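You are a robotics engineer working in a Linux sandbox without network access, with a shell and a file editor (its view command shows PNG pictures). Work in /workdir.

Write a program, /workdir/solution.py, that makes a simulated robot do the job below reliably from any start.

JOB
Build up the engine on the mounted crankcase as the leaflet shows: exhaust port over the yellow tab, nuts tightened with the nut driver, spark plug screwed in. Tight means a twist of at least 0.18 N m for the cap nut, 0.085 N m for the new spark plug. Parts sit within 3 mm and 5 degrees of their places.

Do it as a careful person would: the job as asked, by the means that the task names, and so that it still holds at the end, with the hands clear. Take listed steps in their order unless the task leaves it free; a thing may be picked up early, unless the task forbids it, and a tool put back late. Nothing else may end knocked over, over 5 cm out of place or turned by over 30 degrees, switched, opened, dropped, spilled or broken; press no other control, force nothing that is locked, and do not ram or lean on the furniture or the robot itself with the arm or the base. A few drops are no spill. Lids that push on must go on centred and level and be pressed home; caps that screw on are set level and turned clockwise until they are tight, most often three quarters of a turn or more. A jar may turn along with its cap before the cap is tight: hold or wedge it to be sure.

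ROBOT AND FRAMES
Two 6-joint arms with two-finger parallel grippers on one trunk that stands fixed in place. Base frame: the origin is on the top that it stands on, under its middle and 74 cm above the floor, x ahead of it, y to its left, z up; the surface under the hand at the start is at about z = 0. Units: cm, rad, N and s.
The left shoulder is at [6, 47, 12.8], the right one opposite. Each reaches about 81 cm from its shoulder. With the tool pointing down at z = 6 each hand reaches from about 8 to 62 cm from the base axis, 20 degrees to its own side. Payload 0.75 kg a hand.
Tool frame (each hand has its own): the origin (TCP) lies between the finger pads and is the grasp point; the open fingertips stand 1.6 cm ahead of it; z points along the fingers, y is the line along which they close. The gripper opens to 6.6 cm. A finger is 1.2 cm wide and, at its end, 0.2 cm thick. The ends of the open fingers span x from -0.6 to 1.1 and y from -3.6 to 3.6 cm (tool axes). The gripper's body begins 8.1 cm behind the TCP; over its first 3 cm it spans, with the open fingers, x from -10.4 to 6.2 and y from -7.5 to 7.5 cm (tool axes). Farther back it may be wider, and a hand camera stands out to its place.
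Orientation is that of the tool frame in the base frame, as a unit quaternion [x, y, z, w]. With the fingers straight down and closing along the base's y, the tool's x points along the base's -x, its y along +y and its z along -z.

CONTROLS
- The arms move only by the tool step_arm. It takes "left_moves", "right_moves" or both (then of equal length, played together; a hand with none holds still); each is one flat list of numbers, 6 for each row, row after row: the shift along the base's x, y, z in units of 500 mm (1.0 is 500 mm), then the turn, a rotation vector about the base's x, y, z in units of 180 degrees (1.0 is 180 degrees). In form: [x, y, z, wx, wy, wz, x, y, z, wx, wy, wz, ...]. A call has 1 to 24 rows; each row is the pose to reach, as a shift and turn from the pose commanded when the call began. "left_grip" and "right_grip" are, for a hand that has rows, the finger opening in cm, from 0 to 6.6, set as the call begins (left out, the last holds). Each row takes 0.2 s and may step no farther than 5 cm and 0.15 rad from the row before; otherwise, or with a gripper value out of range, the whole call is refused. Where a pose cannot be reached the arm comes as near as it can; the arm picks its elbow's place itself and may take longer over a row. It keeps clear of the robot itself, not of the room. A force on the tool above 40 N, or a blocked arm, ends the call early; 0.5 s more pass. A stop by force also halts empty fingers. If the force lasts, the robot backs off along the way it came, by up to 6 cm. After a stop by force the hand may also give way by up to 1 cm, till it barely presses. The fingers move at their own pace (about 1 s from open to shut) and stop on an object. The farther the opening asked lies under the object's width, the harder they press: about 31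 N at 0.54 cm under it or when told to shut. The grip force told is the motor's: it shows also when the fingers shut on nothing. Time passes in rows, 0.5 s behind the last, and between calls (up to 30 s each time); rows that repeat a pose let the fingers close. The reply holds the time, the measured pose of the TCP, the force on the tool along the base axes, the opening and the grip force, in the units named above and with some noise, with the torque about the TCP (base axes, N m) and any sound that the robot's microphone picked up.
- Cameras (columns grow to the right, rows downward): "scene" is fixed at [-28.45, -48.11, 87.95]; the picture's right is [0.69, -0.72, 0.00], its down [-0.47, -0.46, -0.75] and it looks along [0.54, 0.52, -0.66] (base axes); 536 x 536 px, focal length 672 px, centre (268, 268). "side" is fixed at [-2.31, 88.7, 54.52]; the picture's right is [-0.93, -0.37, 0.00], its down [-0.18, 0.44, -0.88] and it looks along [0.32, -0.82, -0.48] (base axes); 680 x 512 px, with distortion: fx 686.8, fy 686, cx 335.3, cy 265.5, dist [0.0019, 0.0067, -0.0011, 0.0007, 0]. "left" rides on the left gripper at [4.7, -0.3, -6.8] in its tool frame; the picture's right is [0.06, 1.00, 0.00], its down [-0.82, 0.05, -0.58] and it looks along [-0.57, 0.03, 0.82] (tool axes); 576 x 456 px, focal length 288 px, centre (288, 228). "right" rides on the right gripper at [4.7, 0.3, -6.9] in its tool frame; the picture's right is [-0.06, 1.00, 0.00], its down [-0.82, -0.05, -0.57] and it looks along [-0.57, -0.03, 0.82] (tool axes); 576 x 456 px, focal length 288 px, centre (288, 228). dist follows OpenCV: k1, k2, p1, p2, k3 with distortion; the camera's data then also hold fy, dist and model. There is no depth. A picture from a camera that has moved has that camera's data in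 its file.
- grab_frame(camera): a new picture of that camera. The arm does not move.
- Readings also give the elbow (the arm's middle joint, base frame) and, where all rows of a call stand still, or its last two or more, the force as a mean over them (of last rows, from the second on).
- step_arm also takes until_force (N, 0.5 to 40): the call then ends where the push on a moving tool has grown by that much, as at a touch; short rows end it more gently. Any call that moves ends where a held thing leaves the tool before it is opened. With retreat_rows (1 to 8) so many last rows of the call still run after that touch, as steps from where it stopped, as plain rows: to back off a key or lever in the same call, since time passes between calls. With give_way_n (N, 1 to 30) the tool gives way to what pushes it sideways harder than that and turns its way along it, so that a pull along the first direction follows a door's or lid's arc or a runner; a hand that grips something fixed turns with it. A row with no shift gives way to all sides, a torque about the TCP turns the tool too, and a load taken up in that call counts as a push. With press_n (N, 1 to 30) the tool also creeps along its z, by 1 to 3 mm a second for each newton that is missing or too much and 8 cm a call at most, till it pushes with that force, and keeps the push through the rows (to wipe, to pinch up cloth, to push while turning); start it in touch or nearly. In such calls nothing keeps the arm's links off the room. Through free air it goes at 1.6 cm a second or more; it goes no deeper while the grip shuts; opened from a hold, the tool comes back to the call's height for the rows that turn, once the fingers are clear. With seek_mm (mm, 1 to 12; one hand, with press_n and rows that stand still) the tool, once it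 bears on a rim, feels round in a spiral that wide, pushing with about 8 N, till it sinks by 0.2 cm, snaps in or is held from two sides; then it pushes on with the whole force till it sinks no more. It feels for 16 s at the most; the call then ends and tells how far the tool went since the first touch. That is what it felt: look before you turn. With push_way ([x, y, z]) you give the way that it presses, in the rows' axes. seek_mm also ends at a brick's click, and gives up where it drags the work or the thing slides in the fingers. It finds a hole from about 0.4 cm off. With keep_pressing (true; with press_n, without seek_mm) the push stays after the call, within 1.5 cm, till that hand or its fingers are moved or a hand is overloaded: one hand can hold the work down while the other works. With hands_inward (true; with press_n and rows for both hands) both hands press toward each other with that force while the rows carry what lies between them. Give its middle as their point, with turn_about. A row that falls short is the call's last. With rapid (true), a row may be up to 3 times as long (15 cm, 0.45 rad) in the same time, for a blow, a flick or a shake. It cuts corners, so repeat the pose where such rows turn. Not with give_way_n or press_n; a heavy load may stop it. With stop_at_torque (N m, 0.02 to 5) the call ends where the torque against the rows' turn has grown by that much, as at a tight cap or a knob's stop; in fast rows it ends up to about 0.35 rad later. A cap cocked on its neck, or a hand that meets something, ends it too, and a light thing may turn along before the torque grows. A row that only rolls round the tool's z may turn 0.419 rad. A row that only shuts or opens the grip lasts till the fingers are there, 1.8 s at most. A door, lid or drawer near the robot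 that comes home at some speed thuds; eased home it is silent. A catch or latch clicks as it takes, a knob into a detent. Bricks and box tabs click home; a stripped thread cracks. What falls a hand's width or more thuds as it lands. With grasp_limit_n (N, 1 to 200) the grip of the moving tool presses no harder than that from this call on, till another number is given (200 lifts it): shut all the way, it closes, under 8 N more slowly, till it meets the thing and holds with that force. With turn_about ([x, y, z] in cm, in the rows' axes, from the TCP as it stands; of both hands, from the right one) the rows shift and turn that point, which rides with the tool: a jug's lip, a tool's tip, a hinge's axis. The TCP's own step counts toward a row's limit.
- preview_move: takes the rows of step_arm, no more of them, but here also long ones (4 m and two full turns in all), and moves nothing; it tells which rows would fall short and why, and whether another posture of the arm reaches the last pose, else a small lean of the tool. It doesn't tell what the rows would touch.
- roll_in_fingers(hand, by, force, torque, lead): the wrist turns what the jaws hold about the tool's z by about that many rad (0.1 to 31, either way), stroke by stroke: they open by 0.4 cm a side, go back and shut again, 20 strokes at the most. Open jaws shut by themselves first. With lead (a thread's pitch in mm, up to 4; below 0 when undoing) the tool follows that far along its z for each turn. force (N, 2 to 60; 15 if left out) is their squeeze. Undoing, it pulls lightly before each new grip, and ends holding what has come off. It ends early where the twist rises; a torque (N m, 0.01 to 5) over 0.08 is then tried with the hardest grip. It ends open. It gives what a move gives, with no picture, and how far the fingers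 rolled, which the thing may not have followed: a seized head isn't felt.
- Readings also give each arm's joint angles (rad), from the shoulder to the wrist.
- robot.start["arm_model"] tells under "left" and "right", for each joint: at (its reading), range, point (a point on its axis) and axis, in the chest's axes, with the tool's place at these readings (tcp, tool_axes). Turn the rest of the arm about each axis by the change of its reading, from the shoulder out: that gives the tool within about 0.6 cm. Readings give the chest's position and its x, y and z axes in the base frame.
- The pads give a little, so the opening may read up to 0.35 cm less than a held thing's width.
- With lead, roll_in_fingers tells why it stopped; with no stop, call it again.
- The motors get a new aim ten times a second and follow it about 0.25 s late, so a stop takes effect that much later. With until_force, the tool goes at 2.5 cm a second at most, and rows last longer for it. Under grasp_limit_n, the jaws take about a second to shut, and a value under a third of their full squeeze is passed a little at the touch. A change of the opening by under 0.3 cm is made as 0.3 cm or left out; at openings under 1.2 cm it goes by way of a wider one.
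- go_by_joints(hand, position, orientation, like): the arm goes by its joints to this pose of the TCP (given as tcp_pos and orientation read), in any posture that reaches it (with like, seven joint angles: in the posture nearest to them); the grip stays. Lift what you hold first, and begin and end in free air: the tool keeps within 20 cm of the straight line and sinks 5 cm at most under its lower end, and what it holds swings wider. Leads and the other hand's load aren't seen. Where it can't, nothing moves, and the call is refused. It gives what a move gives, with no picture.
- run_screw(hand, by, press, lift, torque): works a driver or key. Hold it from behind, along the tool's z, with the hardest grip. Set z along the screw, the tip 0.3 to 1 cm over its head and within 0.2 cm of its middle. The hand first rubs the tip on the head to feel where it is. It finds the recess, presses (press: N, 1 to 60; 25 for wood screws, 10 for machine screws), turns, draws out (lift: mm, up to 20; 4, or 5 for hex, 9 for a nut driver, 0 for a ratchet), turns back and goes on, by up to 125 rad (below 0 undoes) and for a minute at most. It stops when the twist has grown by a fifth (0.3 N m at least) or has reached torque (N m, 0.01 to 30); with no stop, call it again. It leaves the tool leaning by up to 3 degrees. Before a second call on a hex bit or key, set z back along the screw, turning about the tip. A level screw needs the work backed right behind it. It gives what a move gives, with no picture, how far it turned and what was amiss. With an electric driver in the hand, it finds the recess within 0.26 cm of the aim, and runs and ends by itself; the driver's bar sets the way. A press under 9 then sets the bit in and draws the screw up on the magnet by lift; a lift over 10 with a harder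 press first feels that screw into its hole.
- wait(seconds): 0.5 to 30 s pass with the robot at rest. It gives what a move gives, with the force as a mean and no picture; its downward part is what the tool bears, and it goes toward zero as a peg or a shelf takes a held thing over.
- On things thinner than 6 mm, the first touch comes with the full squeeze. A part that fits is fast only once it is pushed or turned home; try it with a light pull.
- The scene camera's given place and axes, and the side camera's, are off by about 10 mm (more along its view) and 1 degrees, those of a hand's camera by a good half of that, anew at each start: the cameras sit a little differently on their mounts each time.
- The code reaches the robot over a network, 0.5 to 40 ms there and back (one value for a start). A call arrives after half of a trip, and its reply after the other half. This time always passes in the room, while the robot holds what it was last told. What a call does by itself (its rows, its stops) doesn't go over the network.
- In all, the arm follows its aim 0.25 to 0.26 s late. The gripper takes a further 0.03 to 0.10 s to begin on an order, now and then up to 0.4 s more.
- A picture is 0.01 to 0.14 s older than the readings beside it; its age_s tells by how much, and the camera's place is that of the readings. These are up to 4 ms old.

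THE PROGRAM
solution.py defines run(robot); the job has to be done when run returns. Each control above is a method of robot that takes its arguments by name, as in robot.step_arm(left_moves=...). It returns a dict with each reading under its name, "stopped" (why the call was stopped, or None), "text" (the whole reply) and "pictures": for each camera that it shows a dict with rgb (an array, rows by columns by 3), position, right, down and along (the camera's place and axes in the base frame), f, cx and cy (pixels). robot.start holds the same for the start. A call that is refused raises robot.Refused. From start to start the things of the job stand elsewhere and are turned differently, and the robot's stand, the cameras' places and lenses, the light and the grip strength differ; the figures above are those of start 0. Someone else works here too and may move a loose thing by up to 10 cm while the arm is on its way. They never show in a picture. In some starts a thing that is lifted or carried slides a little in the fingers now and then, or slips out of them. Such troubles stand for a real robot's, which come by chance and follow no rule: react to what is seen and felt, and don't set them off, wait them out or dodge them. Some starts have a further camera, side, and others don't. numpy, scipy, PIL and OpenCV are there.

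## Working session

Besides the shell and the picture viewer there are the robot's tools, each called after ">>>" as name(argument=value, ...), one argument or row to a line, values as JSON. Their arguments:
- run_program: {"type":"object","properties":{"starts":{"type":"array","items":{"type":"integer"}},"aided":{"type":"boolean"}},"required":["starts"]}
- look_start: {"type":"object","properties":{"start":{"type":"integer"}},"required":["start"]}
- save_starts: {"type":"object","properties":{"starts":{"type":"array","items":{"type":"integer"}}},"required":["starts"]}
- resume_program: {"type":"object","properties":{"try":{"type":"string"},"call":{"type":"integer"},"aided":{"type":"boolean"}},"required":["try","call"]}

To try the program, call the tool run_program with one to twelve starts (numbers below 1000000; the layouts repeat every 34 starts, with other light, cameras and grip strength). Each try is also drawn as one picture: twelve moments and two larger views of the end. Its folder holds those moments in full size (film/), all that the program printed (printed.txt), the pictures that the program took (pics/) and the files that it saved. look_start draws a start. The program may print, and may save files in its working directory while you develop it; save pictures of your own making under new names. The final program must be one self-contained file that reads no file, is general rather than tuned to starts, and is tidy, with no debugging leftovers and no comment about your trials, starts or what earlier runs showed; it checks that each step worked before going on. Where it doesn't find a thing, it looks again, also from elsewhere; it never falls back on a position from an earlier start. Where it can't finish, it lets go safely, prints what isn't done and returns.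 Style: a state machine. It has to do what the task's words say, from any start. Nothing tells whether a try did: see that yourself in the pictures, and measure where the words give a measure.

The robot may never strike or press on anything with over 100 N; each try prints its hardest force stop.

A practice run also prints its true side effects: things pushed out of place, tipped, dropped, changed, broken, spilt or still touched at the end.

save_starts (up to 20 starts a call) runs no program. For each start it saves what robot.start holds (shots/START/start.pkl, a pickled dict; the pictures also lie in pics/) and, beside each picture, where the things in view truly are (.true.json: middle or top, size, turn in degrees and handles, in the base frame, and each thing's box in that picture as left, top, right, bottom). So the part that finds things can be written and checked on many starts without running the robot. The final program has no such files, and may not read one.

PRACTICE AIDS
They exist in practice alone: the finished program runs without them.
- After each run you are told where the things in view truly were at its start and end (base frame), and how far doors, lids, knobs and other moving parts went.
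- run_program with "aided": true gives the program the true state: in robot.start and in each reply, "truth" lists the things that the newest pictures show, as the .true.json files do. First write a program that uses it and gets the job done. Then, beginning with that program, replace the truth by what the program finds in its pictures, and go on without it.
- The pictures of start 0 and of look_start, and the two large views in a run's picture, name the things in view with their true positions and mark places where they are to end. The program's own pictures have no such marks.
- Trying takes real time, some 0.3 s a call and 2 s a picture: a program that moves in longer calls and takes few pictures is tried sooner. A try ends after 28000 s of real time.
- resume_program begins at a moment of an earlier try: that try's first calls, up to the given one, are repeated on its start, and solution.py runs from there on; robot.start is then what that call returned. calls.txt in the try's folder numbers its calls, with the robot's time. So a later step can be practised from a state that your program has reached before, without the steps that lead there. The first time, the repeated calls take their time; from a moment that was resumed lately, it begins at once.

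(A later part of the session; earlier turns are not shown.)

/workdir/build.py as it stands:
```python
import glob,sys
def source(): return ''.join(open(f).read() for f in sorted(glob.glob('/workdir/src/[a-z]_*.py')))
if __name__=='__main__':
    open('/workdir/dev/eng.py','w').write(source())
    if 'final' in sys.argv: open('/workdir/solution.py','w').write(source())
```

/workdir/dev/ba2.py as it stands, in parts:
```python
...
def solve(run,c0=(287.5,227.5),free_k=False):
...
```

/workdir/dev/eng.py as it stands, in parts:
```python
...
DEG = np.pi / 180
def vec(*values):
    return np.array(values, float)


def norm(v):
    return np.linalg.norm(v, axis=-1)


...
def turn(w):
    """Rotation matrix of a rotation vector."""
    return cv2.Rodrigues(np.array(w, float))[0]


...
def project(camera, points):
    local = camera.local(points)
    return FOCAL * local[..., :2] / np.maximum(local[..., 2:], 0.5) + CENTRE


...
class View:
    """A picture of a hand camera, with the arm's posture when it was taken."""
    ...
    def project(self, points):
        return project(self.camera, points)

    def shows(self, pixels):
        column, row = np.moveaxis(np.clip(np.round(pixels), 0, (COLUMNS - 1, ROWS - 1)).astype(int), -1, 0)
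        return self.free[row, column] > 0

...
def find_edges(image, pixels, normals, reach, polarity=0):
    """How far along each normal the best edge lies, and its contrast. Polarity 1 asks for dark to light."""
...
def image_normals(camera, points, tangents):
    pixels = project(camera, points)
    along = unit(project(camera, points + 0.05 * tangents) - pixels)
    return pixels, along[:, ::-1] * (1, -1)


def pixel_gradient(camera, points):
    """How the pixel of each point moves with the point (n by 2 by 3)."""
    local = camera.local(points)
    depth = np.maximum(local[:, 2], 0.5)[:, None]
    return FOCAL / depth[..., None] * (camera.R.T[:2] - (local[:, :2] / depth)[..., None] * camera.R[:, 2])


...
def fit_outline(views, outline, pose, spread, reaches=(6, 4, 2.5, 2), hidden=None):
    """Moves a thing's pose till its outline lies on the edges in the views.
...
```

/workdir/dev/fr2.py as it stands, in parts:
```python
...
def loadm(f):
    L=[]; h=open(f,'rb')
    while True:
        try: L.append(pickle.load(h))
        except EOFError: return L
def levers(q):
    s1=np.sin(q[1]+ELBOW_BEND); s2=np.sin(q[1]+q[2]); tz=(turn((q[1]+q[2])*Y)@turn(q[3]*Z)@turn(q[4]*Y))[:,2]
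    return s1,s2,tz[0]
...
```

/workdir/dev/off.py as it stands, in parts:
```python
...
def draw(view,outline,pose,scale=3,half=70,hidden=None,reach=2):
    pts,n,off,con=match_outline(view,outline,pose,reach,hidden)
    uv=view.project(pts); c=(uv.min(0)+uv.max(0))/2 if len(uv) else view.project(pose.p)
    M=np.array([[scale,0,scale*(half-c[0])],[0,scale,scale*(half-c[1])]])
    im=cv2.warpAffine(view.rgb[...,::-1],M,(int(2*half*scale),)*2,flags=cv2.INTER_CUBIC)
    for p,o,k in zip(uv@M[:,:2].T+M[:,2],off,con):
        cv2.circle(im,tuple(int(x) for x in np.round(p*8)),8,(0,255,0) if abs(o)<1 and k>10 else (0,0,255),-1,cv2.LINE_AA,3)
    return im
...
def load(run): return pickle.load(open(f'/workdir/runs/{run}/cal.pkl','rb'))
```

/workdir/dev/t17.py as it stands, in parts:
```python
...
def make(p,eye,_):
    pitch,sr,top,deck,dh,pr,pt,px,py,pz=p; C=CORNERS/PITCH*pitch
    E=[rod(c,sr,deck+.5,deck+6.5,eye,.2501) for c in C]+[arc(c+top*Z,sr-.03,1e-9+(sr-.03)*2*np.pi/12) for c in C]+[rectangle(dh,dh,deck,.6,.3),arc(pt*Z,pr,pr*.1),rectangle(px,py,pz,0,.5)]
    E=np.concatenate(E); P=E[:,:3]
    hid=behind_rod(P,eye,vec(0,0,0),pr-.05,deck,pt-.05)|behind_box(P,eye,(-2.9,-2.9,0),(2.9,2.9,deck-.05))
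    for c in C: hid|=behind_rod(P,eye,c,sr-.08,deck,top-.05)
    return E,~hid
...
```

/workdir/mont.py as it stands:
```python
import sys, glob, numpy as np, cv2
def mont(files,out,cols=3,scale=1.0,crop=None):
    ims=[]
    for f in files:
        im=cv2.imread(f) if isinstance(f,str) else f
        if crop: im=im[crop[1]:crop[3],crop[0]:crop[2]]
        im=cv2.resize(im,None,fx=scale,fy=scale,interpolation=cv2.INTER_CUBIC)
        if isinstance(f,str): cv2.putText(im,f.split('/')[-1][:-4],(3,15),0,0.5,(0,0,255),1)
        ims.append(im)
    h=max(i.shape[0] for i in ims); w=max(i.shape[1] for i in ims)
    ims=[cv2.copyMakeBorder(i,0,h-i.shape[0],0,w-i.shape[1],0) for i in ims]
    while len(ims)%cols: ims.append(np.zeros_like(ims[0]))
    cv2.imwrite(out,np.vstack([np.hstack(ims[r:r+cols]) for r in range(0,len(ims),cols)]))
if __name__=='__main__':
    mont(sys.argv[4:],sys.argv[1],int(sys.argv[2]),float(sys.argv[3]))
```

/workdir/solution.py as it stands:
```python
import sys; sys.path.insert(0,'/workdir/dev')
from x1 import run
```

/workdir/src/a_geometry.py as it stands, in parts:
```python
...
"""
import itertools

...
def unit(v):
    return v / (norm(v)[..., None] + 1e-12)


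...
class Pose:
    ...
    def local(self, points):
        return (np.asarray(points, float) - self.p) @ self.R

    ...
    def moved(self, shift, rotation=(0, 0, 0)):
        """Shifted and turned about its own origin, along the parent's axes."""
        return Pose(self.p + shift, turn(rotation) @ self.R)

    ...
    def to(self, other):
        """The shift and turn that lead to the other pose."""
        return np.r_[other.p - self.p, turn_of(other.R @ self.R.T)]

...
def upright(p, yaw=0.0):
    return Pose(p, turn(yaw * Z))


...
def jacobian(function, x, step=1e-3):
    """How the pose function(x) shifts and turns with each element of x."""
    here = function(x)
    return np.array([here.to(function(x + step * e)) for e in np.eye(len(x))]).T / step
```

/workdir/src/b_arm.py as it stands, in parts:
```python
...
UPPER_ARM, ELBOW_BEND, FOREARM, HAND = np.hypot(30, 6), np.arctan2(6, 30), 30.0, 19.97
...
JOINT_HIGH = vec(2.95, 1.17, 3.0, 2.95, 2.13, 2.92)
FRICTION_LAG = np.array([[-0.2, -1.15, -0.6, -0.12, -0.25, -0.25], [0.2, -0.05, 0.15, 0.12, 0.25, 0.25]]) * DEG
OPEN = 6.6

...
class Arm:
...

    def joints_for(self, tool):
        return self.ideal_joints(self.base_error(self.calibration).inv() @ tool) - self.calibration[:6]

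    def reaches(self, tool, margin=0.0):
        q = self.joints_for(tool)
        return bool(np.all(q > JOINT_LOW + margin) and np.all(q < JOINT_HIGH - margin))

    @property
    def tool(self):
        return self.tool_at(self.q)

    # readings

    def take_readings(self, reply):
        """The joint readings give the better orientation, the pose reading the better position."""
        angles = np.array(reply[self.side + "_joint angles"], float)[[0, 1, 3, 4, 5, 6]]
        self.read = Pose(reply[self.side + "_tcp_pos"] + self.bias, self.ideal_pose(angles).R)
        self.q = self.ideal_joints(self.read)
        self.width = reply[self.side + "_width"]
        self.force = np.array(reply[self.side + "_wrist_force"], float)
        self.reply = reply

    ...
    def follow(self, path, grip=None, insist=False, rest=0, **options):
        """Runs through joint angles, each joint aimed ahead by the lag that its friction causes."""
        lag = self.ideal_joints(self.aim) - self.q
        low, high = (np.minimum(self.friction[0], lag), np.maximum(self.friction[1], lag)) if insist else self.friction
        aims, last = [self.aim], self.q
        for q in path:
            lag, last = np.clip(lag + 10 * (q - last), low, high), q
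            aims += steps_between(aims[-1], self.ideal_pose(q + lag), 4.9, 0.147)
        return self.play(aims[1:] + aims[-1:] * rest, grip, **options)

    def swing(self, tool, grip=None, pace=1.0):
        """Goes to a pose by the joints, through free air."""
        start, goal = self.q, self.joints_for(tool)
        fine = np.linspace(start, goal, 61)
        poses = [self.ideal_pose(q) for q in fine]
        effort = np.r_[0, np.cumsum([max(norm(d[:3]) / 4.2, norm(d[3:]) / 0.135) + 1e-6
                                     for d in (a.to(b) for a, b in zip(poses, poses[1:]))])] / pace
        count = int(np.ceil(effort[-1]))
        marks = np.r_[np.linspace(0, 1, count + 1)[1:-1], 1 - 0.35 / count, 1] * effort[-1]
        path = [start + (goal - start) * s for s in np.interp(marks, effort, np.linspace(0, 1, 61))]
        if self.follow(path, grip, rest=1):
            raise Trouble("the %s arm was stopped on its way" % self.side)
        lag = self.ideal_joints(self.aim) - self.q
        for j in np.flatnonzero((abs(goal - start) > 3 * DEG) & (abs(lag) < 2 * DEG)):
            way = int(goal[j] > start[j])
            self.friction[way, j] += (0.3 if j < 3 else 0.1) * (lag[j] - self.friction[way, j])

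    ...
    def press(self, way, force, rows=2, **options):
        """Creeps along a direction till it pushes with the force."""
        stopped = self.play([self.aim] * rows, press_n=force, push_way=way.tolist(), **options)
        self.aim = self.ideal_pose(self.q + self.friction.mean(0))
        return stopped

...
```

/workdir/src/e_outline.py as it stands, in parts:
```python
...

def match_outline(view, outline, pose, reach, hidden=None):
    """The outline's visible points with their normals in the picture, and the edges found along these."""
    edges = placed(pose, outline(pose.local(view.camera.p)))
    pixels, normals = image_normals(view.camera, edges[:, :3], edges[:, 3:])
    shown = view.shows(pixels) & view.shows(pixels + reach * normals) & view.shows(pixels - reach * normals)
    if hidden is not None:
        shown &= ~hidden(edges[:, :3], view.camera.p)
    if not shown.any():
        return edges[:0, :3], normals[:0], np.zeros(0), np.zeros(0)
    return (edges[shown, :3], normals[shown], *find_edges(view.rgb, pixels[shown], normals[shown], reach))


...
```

View /workdir/view/m.png

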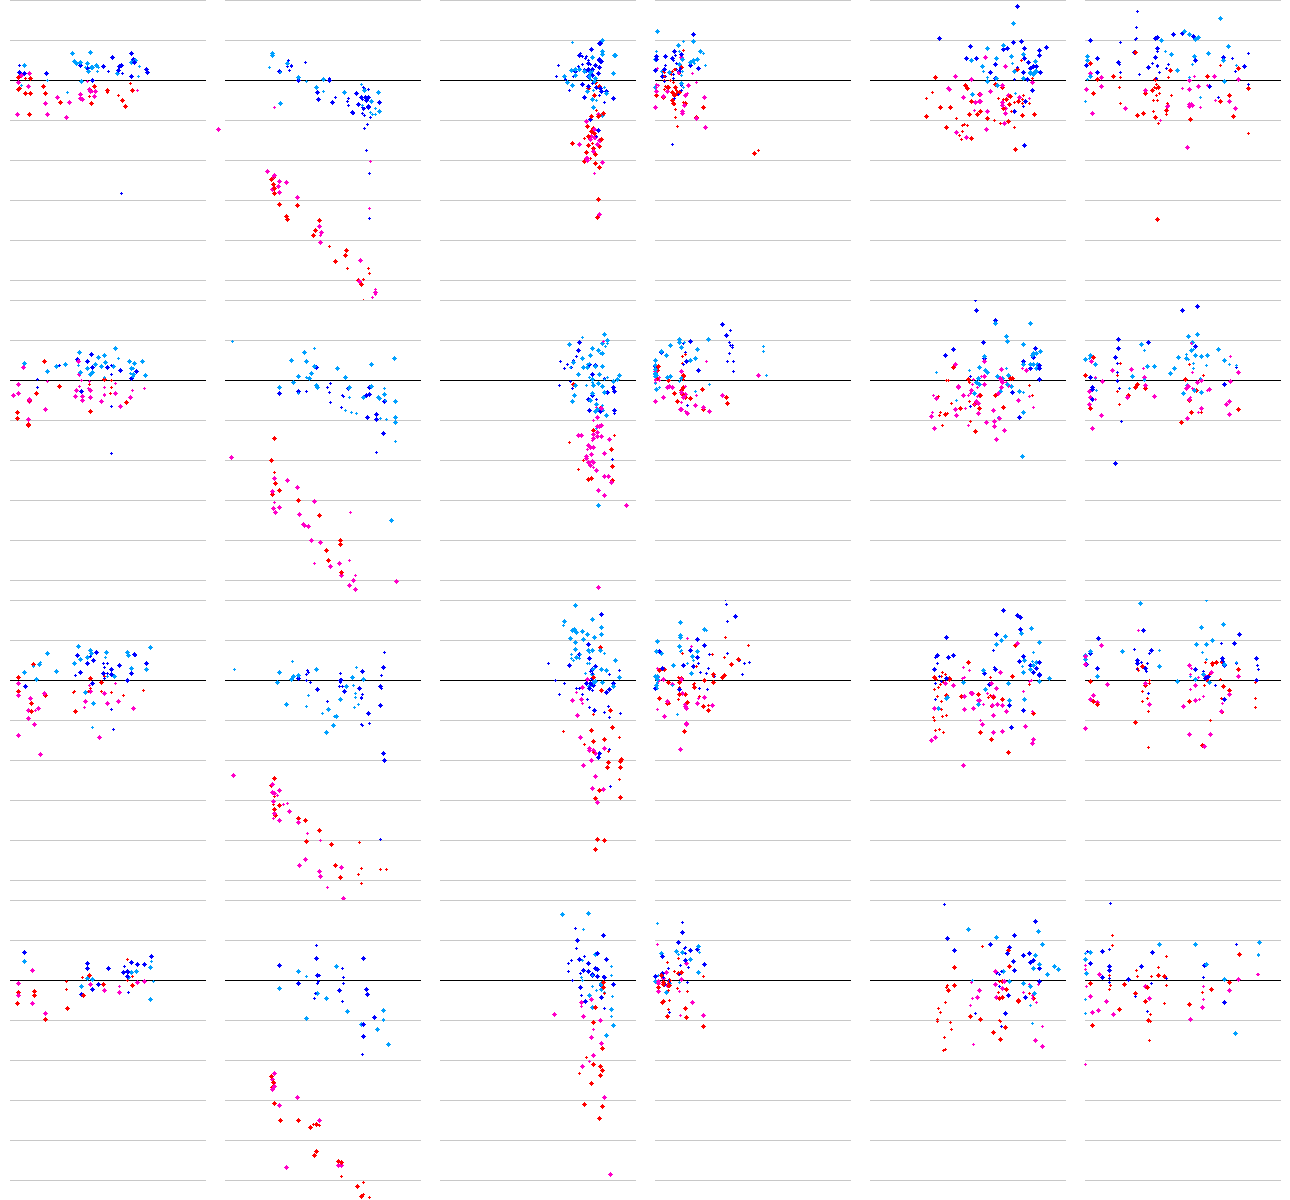

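```bash
cd /workdir/dev; cat > fr3.py <<'E'
from fr2 import *
rows=[]; info=[]
files=sorted(glob.glob('/workdir/runs/011_*/moves.pkl'))
D=[]
for fi,f in enumerate(files):
    M=loadm(f); job,_=pickle.load(open(f.replace('moves','snap_crank'),'rb'))
    print(f,[a.bias for a in job.arms])
    for m in M:
        if m['stop'] or 'press_n' in m['opt'] or m['grip']==0 or m['n']<47 or m['width']<6.3: continue
        arm=job.arms[m['side']=='right']; J=np.linalg.inv(jacobian(arm.ideal_pose,m['q']))[:,:3]/DEG
        prev=m['aims'][-3] if len(m['aims'])>2 else m['a0']
        D.append((2*fi+(m['side']=='right'),(m['q']-m['q0'])/DEG,(m['aims'][-1]-m['q'])/DEG,levers(m['q']),J,m,arm.bias))
NP=8
A=[];b=[];jj=[]
for k,d,lag,(s1,s2,s3),J,m,bias in D:
    for j in range(6):
        if abs(d[j])<.3: continue
        r=np.zeros(6*NP+24); up=int(d[j]>0); r[j*NP+4*up:j*NP+4*up+4]=[1,s1*(j==1),s2*(j in(1,2)),s3*(j in(1,2,4))]; r[6*NP+3*k:6*NP+3*k+3]=J[j]; A.append(r); b.append(lag[j]); jj.append(j)
A,b,jj=map(np.array,(A,b,jj)); w=np.ones(len(b))
for it in range(10):
    x=np.linalg.solve(A.T*w@A+np.eye(A.shape[1])*.01,A.T*w@b); e=b-A@x; w=1/(1+(e/.3)**2)
print(x[:6*NP].reshape(6,8)); print(x[6*NP:].reshape(8,3))
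for j in range(6): print(j,(jj==j).sum(),np.percentile(abs(e[jj==j]),[50,68,90,98]))
E
python3 fr3.py
```

```text
/workdir/runs/011_start1/moves.pkl [array([-0.12,  0.01,  0.05]), array([-0.05, -0.11, -0.02])]
/workdir/runs/011_start10/moves.pkl [array([-0.08, -0.08,  0.06]), array([ 0.04, -0.11, -0.02])]
/workdir/runs/011_start13/moves.pkl [array([-0.08,  0.1 ,  0.05]), array([-0.11, -0.04, -0.  ])]
/workdir/runs/011_start22/moves.pkl [array([-0.12,  0.  ,  0.06]), array([-0.05, -0.12, -0.05])]
[[-0.2   0.    0.    0.    0.14  0.    0.    0.  ]
 [-1.18 -1.61 -0.41 -0.36 -0.12 -0.64  0.29 -0.04]
 [ 0.99  0.   -2.   -0.34  0.9   0.   -0.94 -0.11]
 [-0.13  0.    0.    0.    0.22  0.    0.    0.  ]
 [-0.15  0.    0.   -0.13  0.19  0.    0.   -0.24]
 [-0.15  0.    0.    0.    0.21  0.    0.    0.  ]]
[[-0.02  0.01 -0.07]
 [ 0.02 -0.   -0.07]
 [ 0.03  0.02 -0.03]
 [-0.02  0.03 -0.05]
 [ 0.04 -0.08 -0.02]
 [-0.15 -0.04 -0.04]
 [-0.01 -0.03 -0.06]
 [ 0.04 -0.07  0.02]]
0 196 [0.09 0.14 0.27 0.5 ]
1 258 [0.12 0.18 0.36 1.2 ]
2 298 [0.18 0.28 0.57 1.79]
3 240 [0.16 0.23 0.39 0.61]
4 306 [0.19 0.26 0.5  0.98]
5 275 [0.17 0.25 0.46 0.75]
```

```bash
cd /workdir; python3 - <<'E'
p='src/b_arm.py'; s=open(p).read()
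i=s.index('FRICTION_LAG ='); j=s.index('OPEN = 6.6')
s=s[:i]+'''# How far each joint trails its aim as it turns down or up: a constant, and a part for each link that gravity pulls on.
FRICTION_LAG = DEG * np.array([
    [(-0.2, 0, 0, 0), (-0.85, -1.6, -0.75, -0.35), (0.3, 0, -1.25, -0.34), (-0.15, 0, 0, 0), (-0.15, 0, 0, -0.13), (-0.17, 0, 0, 0)],
    [(0.14, 0, 0, 0), (0.35, -0.64, -0.2, -0.05), (0.45, 0, -0.45, -0.11), (0.2, 0, 0, 0), (0.19, 0, 0, -0.24), (0.2, 0, 0, 0)]])
'''+s[j:]
s=s.replace('''    @property
    def tool(self):''','''    def lag_band(self, q):
        """The lags between which friction holds each joint still."""
        hand = turn((q[1] + q[2]) * Y) @ turn(q[3] * Z) @ turn(q[4] * Y)
        return self.friction @ vec(1, np.sin(q[1] + ELBOW_BEND), np.sin(q[1] + q[2]), hand[0, 2])

    @property
    def tool(self):''')
s=s.replace('''        low, high = (np.minimum(self.friction[0], lag), np.maximum(self.friction[1], lag)) if insist else self.friction
        aims, last = [self.aim], self.q
        for q in path:
            lag, last''','''        beyond = (lag - np.clip(lag, *self.lag_band(self.q))) * insist
        aims, last = [self.aim], self.q
        for q in path:
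            low, high = self.lag_band(q) + (np.minimum(beyond, 0), np.maximum(beyond, 0))
            lag, last''')
s=s.replace('''        for j in np.flatnonzero((abs(goal - start) > 3 * DEG) & (abs(lag) < 2 * DEG)):
            way = int(goal[j] > start[j])
            self.friction[way, j] += (0.3 if j < 3 else 0.1) * (lag[j] - self.friction[way, j])''','''        for j in np.flatnonzero(abs(goal - start) > 3 * DEG):
            way = int(goal[j] > start[j])
            self.friction[way, j, 0] += 0.12 * np.clip(lag[j] - self.lag_band(self.q)[way, j], -0.6 * DEG, 0.6 * DEG)''')
s=s.replace("self.q + self.friction.mean(0)","self.q + self.lag_band(self.q).mean(0)")
open(p,'w').write(s)
E
python3 build.py; cd dev; cat > t29.py <<'E'
from off import *
import eng as E,json,glob
E.trace=print
def view_of(arm,f,width):
    pic=json.load(open(f+'.json')); pic['rgb']=cv2.imread(f+'.png')[...,::-1]; arm.width=width; return View(arm,pic)
if __name__=='__main__':
  ims=[]
  for run in ('011_start1','011_start10','011_start13'):
    job,n=pickle.load(open(f'/workdir/runs/{run}/snap_took3.pkl','rb')); 
    arm=[a for a in job.arms if a.width<6.3][0]; print(arm.side,n,arm.reply['time'])
    fs=sorted(glob.glob(f'/workdir/runs/{run}/pics/*_{arm.side}.png')); 
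    best=min(fs,key=lambda f:norm(np.array(json.load(open(f[:-4]+'.json'))['position'])-(arm.read@arm.mount).p)); k=fs.index(best)
    ims+=[fs[k-1],fs[k],fs[k+1]]
  mont(ims,'/workdir/view/m.png',3,.75)
E
python3 t29.py
```

```text
left 172 313.6
right 166 297.0
left 176 305.8
```

View /workdir/view/m.png

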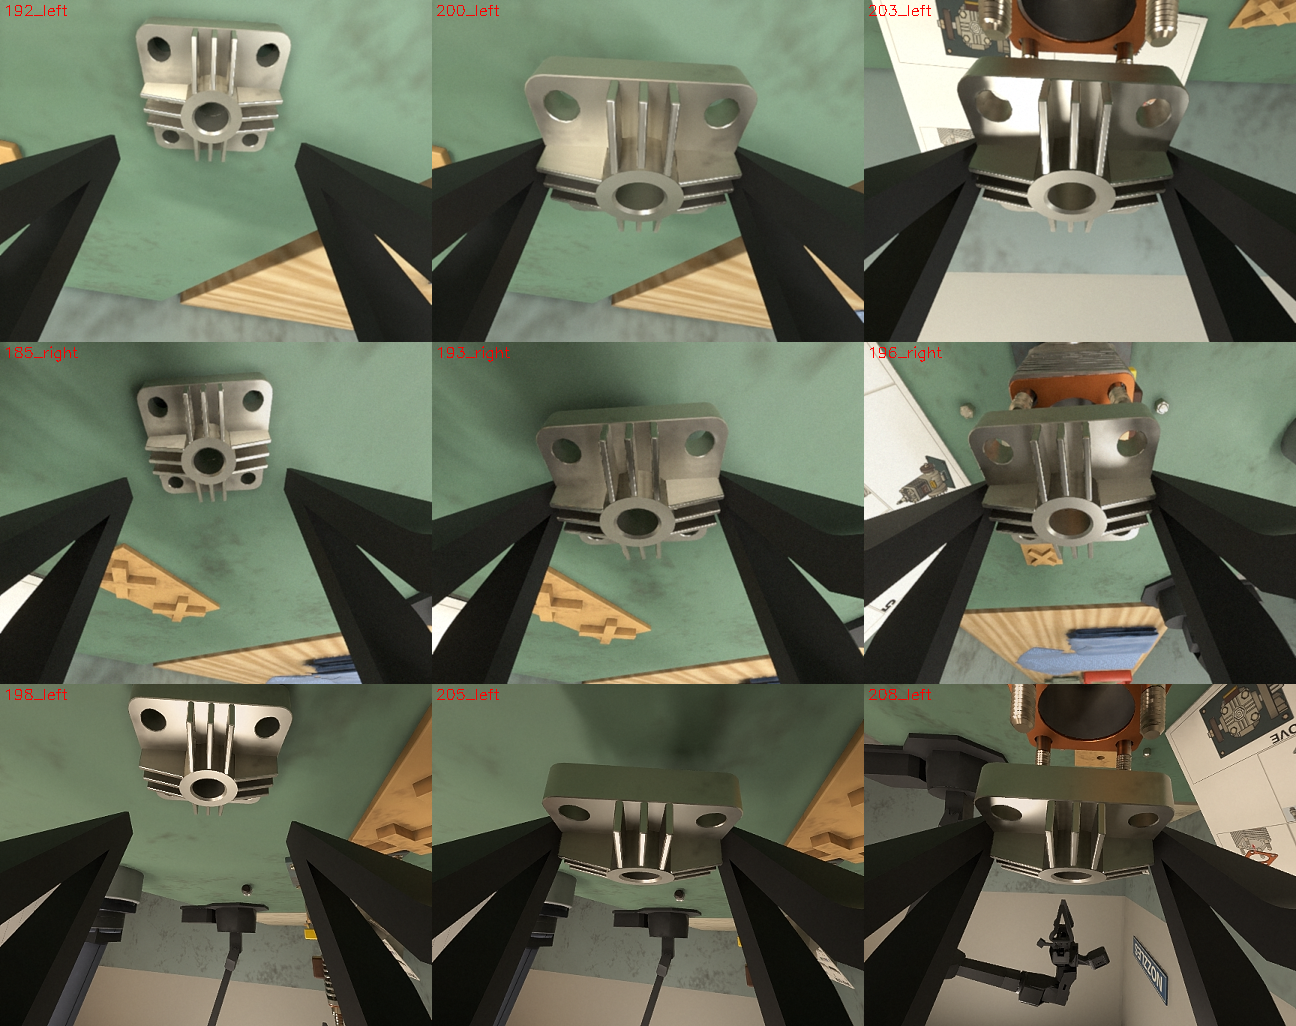

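```bash
cd /workdir/dev; cat > t30.py <<'E'
from t29 import *
ims=[]
for run,pre,ks in (('011_start1','192',('200','203')),('011_start10','185',('193',)),('011_start13','198',('205',))):
    job,n=pickle.load(open(f'/workdir/runs/{run}/snap_took3.pkl','rb')); 
    arm=[a for a in job.arms if a.width<6.3][0]; part=job.parts[3]
    w=arm.width
    v=view_of(arm,f'/workdir/runs/{run}/pics/{pre}_{arm.side}',6.6); p,s=fit_outline([v],head_outline,part.pose,vec(.3,.3,.3,.1,.1,.1),(4,2.5,2)); print(s); ims.append(draw(v,head_outline,p,2,105))
    v=view_of(arm,f'/workdir/runs/{run}/pics/{ks[0]}_{arm.side}',w)
    g=part.pose.moved((0,0,0)); g.p[2]=v.tool((TIP_X,0,TIP_Z))[2]-.6
    p,s=fit_outline([v],head_outline,g,vec(.3,.3,.3,.1,.1,.1),(16,12,8,6,4,2.5,2)); print(s,g.to(p)); ims.append(draw(v,head_outline,p,1.3,161.6))
mont(ims[::2]+ims[1::2],'/workdir/view/m.png',3,1)
E
python3 t30.py
```

```text
0.672132670879364
0.43234434723854065 [-0.13 -0.13 -0.05 -0.04  0.06 -0.02]
0.7094776630401611
0.46294015645980835 [-0.24 -0.23  0.06 -0.09  0.04 -0.01]
0.5664348006248474
0.5104030966758728 [ 0.04  0.17 -0.08  0.06  0.   -0.03]
```

View /workdir/view/m.png

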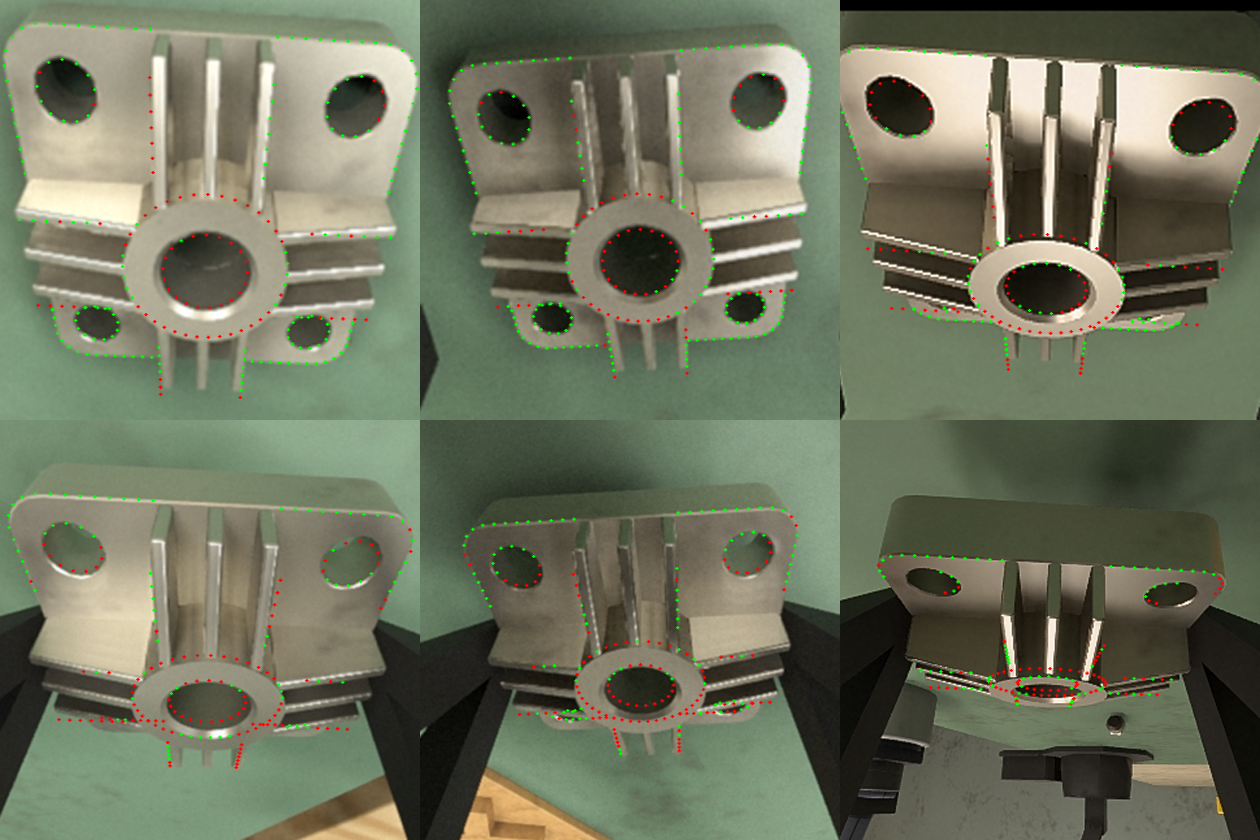

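```bash
cd /workdir/dev; cat > t31.py <<'E'
from t29 import *
ims=[];dr=[]
def crop(v,p,half,size=200):
    c=v.project(p); h=half*288/v.camera.local(p)[2]; s=size/2/h
    return cv2.warpAffine(v.rgb[...,::-1],np.array([[s,0,s*(h-c[0])],[0,s,s*(h-c[1])]]),(size,size),flags=cv2.INTER_CUBIC)
if __name__=='__main__':
  pl=[]
  for run in ('011_start1','011_start10','011_start13'):
    job,n=pickle.load(open(f'/workdir/runs/{run}/snap_close.pkl','rb'))
    for th,L in job.close.items():
        if 'cap' in th.name: ims+=[crop(v,th.pose((0,0,.7)),1.6,144) for v in L]
        elif 'plug' in th.name: pl+=[crop(v,th.pose((0,0,.9)),3.6,324) for v in L]
        else: dr+=[v.rgb[...,::-1] for v in L]
  mont(ims,'/workdir/view/m.png',9,1); mont(pl[:4]+pl[5:],'/workdir/view/m2.png',4,1);  mont(dr[:6],'/workdir/view/m3.png',3,.75)
E
python3 t31.py
```

```text
(no output)
```

View /workdir/view/m.png

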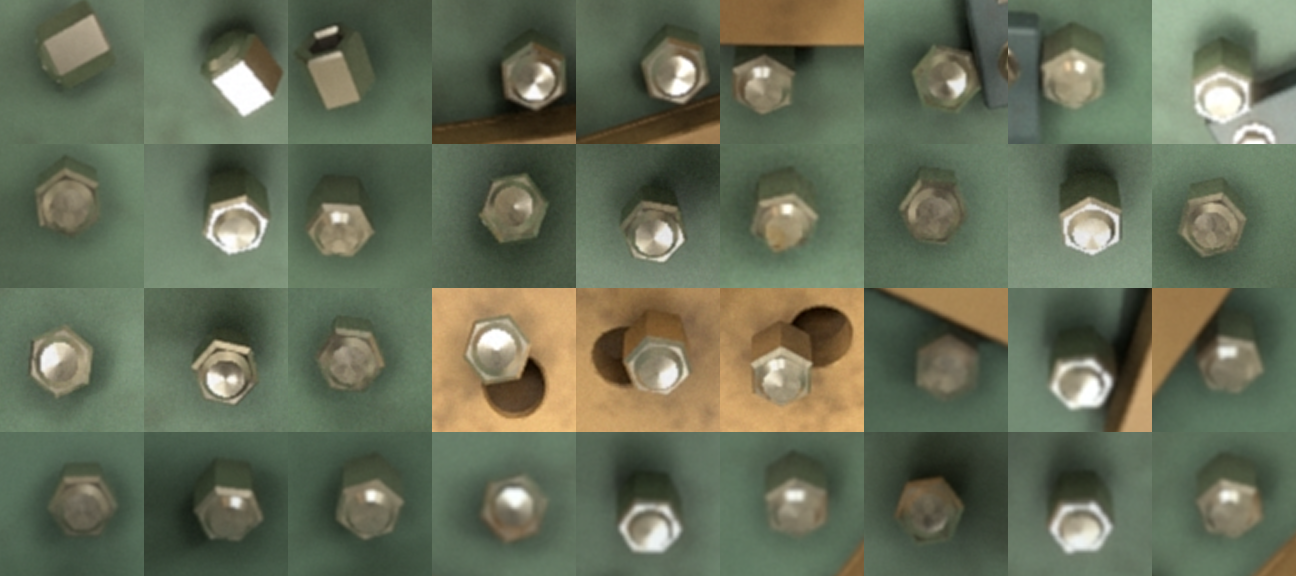

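View /workdir/view/m2.png

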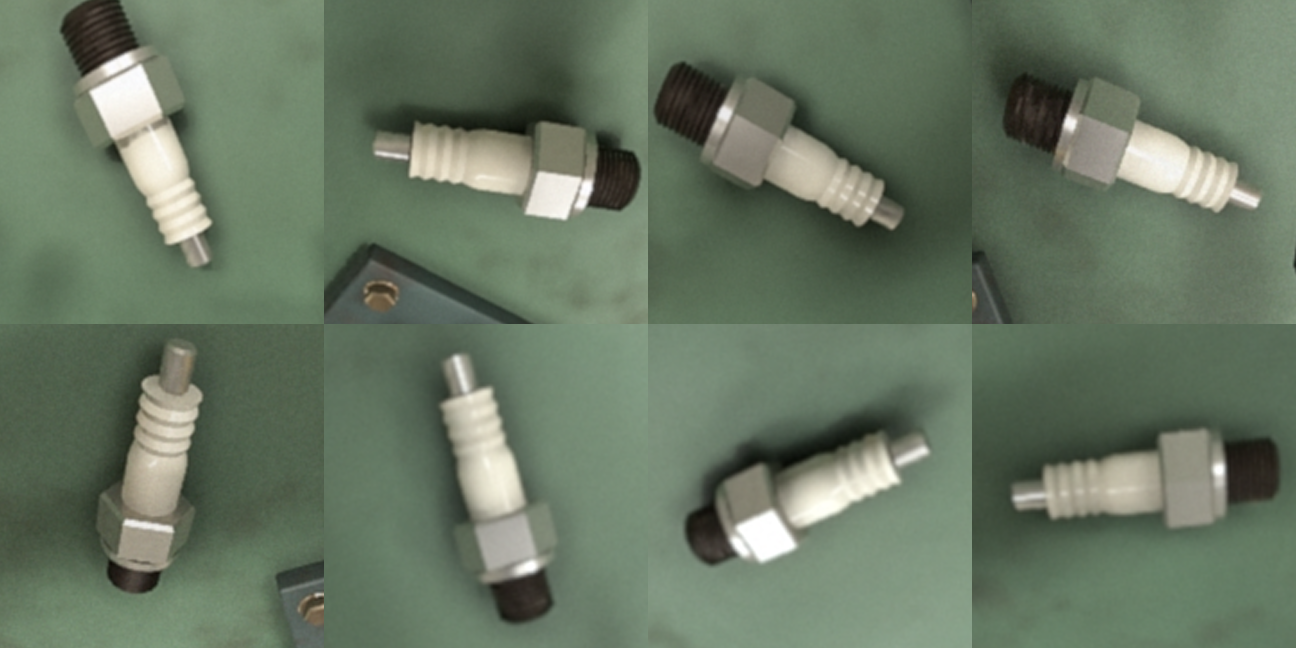

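View /workdir/view/m3.png

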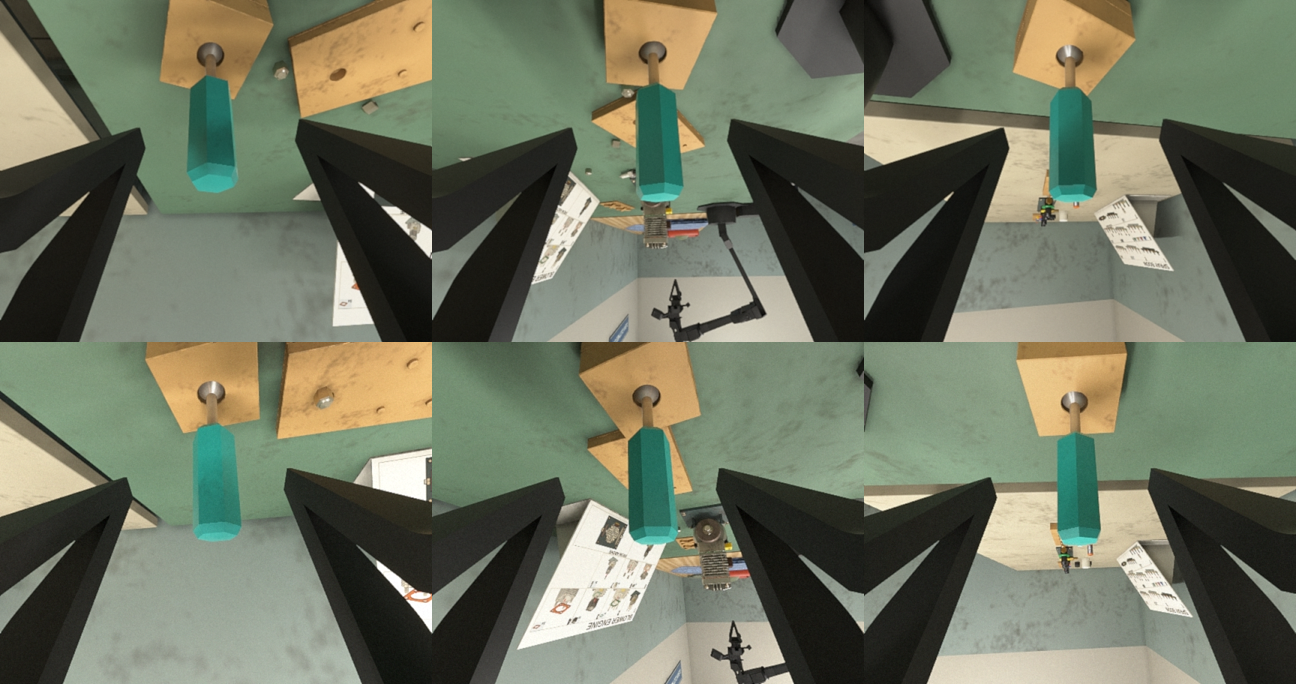

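```bash
cd /workdir; python3 - <<'E'
p='src/e_outline.py'; s=open(p).read()
i=s.index('def match_outline(')
s='''

# ----------------------------------------------------------------------------- shapes and their outlines


def ring(radius, z, corners=24, centre=(0, 0)):
    """A regular polygon whose sides touch a circle; one side faces +y."""
    angles = np.pi / 2 + (np.arange(corners) + 0.5) * 2 * np.pi / corners
    return np.c_[centre + radius / np.cos(np.pi / corners) * np.c_[np.cos(angles), np.sin(angles)], np.full(corners, z)]


def square(half_x, half_y, z, rounding=0.0):
    if not rounding:
        return ring(1, z, 4) * (half_x, half_y, 1)
    points = ring(rounding, z)
    return points + np.sign(points) * (half_x - rounding, half_y - rounding, 0)


def block(low, high):
    """A box as a solid."""
    middle, half = np.add(low, high) / 2, np.subtract(high, low) / 2
    return [middle + square(half[0], half[1], z) for z in (-half[2], half[2])]


def turned(*profile, corners=24, centre=(0, 0)):
    """The solids between successive (radius, height) pairs."""
    rings = [ring(radius, z, corners, centre) for radius, z in profile]
    return list(zip(rings, rings[1:]))


class Shape:
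    """Convex solids, each between a lower and an upper ring of corners, and flat rings drawn on them as marks.

    Mute solids hide what lies behind them, but their own edges are not looked for.
    """

    def __init__(self, solids=(), marks=(), mute=(), gap=0.15):
        edges, self.planes = [], []
        for k, (low, high) in enumerate([*solids, *mute]):
            ahead = np.roll(low, -1, 0), np.roll(high, -1, 0)
            sides = unit(np.cross(ahead[0] - low, high - low))
            caps = [sign * unit(np.cross(rim, after).sum(0)) for sign, rim, after in zip((-1, 1), (low, high), ahead)]
            normals = np.r_[sides, caps]
            self.planes.append((normals, (normals * np.r_[low, low[:1], high[:1]]).sum(1)))
            if k < len(solids):
                edges += zip(low, high, np.roll(sides, 1, 0), sides)
                for rim, after, cap in zip((low, high), ahead, caps):
                    edges += zip(rim, after, sides, itertools.repeat(cap))
        for mark in marks:
            edges += zip(mark, np.roll(mark, -1, 0), itertools.repeat(Z), itertools.repeat(-Z))
        samples, run = [], 0.0
        for start, end, one, other in edges:
            length = norm(end - start)
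            samples += [(start + (end - start) * along / length, unit(end - start), one, other)
                        for along in np.arange((gap / 2 - run) % gap, length, gap)]
            run += length
        self.samples = np.array(samples).reshape(-1, 4, 3)

    def hides(self, points, eye):
        hidden = np.zeros(len(points), bool)
        for normals, offsets in self.planes:
            depth, rate = offsets - 0.02 - points @ normals.T, (eye - points) @ normals.T + 1e-9
            cut = depth / rate
            hidden |= np.where(rate < 0, cut, 0).max(1) < np.where(rate > 0, cut, 1).min(1)
        return hidden

    def outline(self, eye):
        """The points and tangents of the edges that show from an eye (in the shape's own frame)."""
        points, tangents, one, other = self.samples.transpose(1, 0, 2)
        facing = [((eye - points) * normals).sum(1) > 0 for normals in (one, other)]
        shown = np.flatnonzero(np.where((one * other).sum(1) < 0.9, facing[0] | facing[1], facing[0] != facing[1]))
        shown = shown[~self.hides(points[shown], eye)]
        return points[shown], tangents[shown]


def match_outline(view, shape, pose, reach):
    """The outline's visible points with their normals in the picture, and the edges found along these."""
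    points, tangents = shape.outline(pose.local(view.camera.p))
    points = pose(points)
    pixels, normals = image_normals(view.camera, points, tangents @ pose.R.T)
    shown = view.shows(pixels) & view.shows(pixels + min(reach, 3) * normals) & view.shows(pixels - min(reach, 3) * normals)
    if not shown.any():
        return points[:0], normals[:0], np.zeros(0), np.zeros(0)
    return (points[shown], normals[shown], *find_edges(view.rgb, pixels[shown], normals[shown], reach))


def fit_outline(views, shape, pose, spread, reaches=(6, 4, 2.5, 2), axes=np.eye(3)):
    """Moves a thing's pose till its outline lies on the edges in the views.

    spread is how far the pose may be off: shifts along and turns about the given axes. Returns the pose, the share
    of the visible outline that the pictures bear out, and the number of such points.
    """
    frame = np.kron(np.eye(2), axes)
    first, stiffness = pose, frame / np.maximum(spread, 1e-4) ** 2 @ frame.T
    for reach in reaches:
        rates, offsets, strong = [], [], []
        for view in views:
            points, normals, found, contrast = match_outline(view, shape, pose, reach)
            moves = np.einsum("ni,nij->nj", normals, pixel_gradient(view.camera, points))
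            rates.append(np.c_[moves, np.cross(points - pose.p, moves)])
            offsets.append(found)
            strong.append(np.clip((contrast - 4) / 12, 0, 1))
        rates, offsets, strong = map(np.concatenate, (rates, offsets, strong))
        if len(offsets) < 12:
            return Fit(first, 0.0, 0.0)
        change, drift = np.zeros(6), first.to(pose)
        for scale in (reach, reach / 2, reach / 3, reach / 4):
            weight = strong / (1 + ((offsets - rates @ change) / scale) ** 2) ** 2 / max(scale, 1) ** 2
            change = np.linalg.solve(rates.T * weight @ rates + stiffness, rates.T * weight @ offsets - stiffness @ drift)
        pose = pose.moved(change[:3], change[3:])
    borne = strong * (abs(offsets - rates @ change) < 1.2)
    return Fit(pose, float(borne.mean()), float(borne.sum()))
'''
s=s.replace('''

def ring(''','''
Fit = collections.namedtuple("Fit", "pose share count")


def ring(''',1)
open(p,'w').write(s)
p='src/a_geometry.py'; s=open(p).read(); s=s.replace("import itertools","import collections\nimport itertools"); open(p,'w').write(s)
E
cp src/f_things.py dev/f_things_old.txt
cat > dev/sf.py <<'E'
"""shape fitting on old snapshots"""
import sys,pickle,types,time,json,glob
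sys.path[:0]=['/workdir','/workdir/dev']
import numpy as np
from mont import mont
np.set_printoptions(suppress=True,linewidth=220,precision=2)
def old(run,name):
    m=types.ModuleType('eng'); keep=sys.modules.get('eng'); sys.modules['eng']=m; exec(open(f'/workdir/runs/{run}/eng_used.py').read(),m.__dict__)
    job,n=pickle.load(open(f'/workdir/runs/{run}/snap_{name}.pkl','rb'))
    if keep: sys.modules['eng']=keep
    return job,m
exec(''.join(open(f).read() for f in sorted(glob.glob('/workdir/src/[a-e]_*.py'))))
def draw(view,shape,pose,size=300,half=None,reach=2):
    pts,n,off,con=match_outline(view,shape,pose,reach)
    uv=view.project(pts); c=(uv.min(0)+uv.max(0))/2 if len(uv) else view.project(pose.p)
    half=half or ((uv.max(0)-uv.min(0)).max()*.6 if len(uv) else 50); scale=size/2/half
    M=np.array([[scale,0,scale*(half-c[0])],[0,scale,scale*(half-c[1])]])
    im=cv2.warpAffine(view.rgb[...,::-1],M,(size,size),flags=cv2.INTER_CUBIC)
    for p,o,k in zip(uv@M[:,:2].T+M[:,2],off,con):
        cv2.circle(im,tuple(int(x) for x in np.round(p*8)),8,(0,255,0) if abs(o)<1.2 and k>10 else (0,0,255),-1,cv2.LINE_AA,3)
    return im
def shape_fit(groups,make,par,spread,reaches=(4,3,2,2,2),psd=.15,axes=None):
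    """groups: [[views,pose]]; the shape's parameters are shared"""
    names=list(par); p=np.array([par[k] for k in names],float); p0=p.copy(); first=[g[1] for g in groups]; G=len(groups)
    for reach in reaches:
        S=make(**dict(zip(names,p))); D=[]
        from scipy.spatial import cKDTree
        for e in np.eye(len(p)):
            T=make(**dict(zip(names,p+2e-4*e))); k=cKDTree(T.samples.reshape(-1,12)).query(S.samples.reshape(-1,12))[1]
            d=(T.samples[k,0]-S.samples[:,0])/2e-4; t=S.samples[:,1]; d-=t*(d*t).sum(1)[:,None]; d[norm(d)>5]=0; D.append(d)
        tree=cKDTree(S.samples[:,0]); A=[];b=[];w=[]
        for gi,(views,pose) in enumerate(groups):
            for v in views:
                pts,n,off,con=match_outline(v,S,pose,reach)
                if not len(pts): continue
                k=tree.query(pose.local(pts))[1]; mv=np.einsum('ni,nij->nj',n,pixel_gradient(v.camera,pts))
                r=np.zeros((len(pts),6*G+len(p))); r[:,6*gi:6*gi+6]=np.c_[mv,np.cross(pts-pose.p,mv)]; r[:,6*G:]=np.array([(mv*(d[k]@pose.R.T)).sum(1) for d in D]).T
                A.append(r); b.append(off); w.append(np.clip((con-4)/12,0,1))
        A,b,w=map(np.concatenate,(A,b,w)); st=np.r_[np.tile(np.maximum(spread,1e-4)**-2.,G),np.ones(len(p))/psd**2]; x=np.zeros(A.shape[1])
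        dr=np.r_[np.concatenate([f.to(g[1]) for f,g in zip(first,groups)]),p-p0]
        for sc in(reach,reach/2,reach/3,reach/4):
            ww=w/(1+((b-A@x)/sc)**2)**2; x=np.linalg.solve(A.T*ww@A+np.diag(st),A.T*ww@b-st*dr)
        for gi,g in enumerate(groups): g[1]=g[1].moved(x[6*gi:6*gi+3],x[6*gi+3:6*gi+6])
        p+=x[6*G:]
    par=dict(zip(names,p.round(3).tolist())); print('share',np.mean(w*(abs(b-A@x)<1.2)).round(2),par)
    return make(**par)
def view_of(m,arm,f,width=6.6):
    pic=json.load(open(f+'.json')); pic['rgb']=cv2.imread(f+'.png')[...,::-1]; arm.width=width; return m.View(arm,pic)
E
cat > dev/t32.py <<'E'
from sf import *
CORNERS=np.array([(1,1),(-1,-1),(-1,1),(1,-1)])*2.15
def head(half=3,plate=1.28,boss=1.32,top=2.7,hole=.7,fin=.72,thick=.07,outer=2.2,inner=2.6,end=2.95,hr=.43,rnd=.65):
    fins=[]
    for k in range(4):
        for y in(-fin,0,fin):
            low,high=block((1.0,y-thick,plate-.1),(end,y+thick,inner)); high[high[:,0]>2,2]=outer
            fins.append([upright((0,0,0),k*np.pi/2)(r) for r in(low,high)])
    return Shape([(square(half,half,0,rnd),square(half,half,plate,rnd))]+turned((boss,plate-.1),(boss,top)),[ring(hole,top)]+[ring(hr,plate,centre=c) for c in CORNERS],fins,.2)
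def head2(**k):
    pass
G=[]
for run,pre in (('011_start1',(189,192)),('011_start10',(182,185)),('011_start13',(195,198))):
    job,m=old(run,'took3'); arm=[a for a in job.arms if a.width<6.3][0]
    fs=sorted(glob.glob(f'/workdir/runs/{run}/pics/*_{arm.side}.png')); k=[i for i,f in enumerate(fs) if f'/{pre[1]}_' in f][0]
    p=job.parts[3].pose; G.append([[view_of(m,arm,f[:-4]) for f in fs[k-1:k+1]],upright((*p.p[:2],0),p.yaw)])
    G[-1][0]+=[v for v in job.views if norm(v.camera.p-p.p)<33 and v.shows(v.project(p.p))][:3]
S=shape_fit(G,head,dict(half=3,plate=1.28,boss=1.32,top=2.7,hole=.72,hr=.43,rnd=.65),vec(.3,.3,.03,.003,.003,.05))
mont([draw(v,S,g[1],420) for g in G for v in g[0][:2]],'/workdir/view/m.png',3,1)
E
cd dev; python3 t32.py
```

```text
share 0.87 {'half': 2.995, 'plate': 1.237, 'boss': 1.302, 'top': 2.655, 'hole': 0.711, 'hr': 0.445, 'rnd': 0.639}
```

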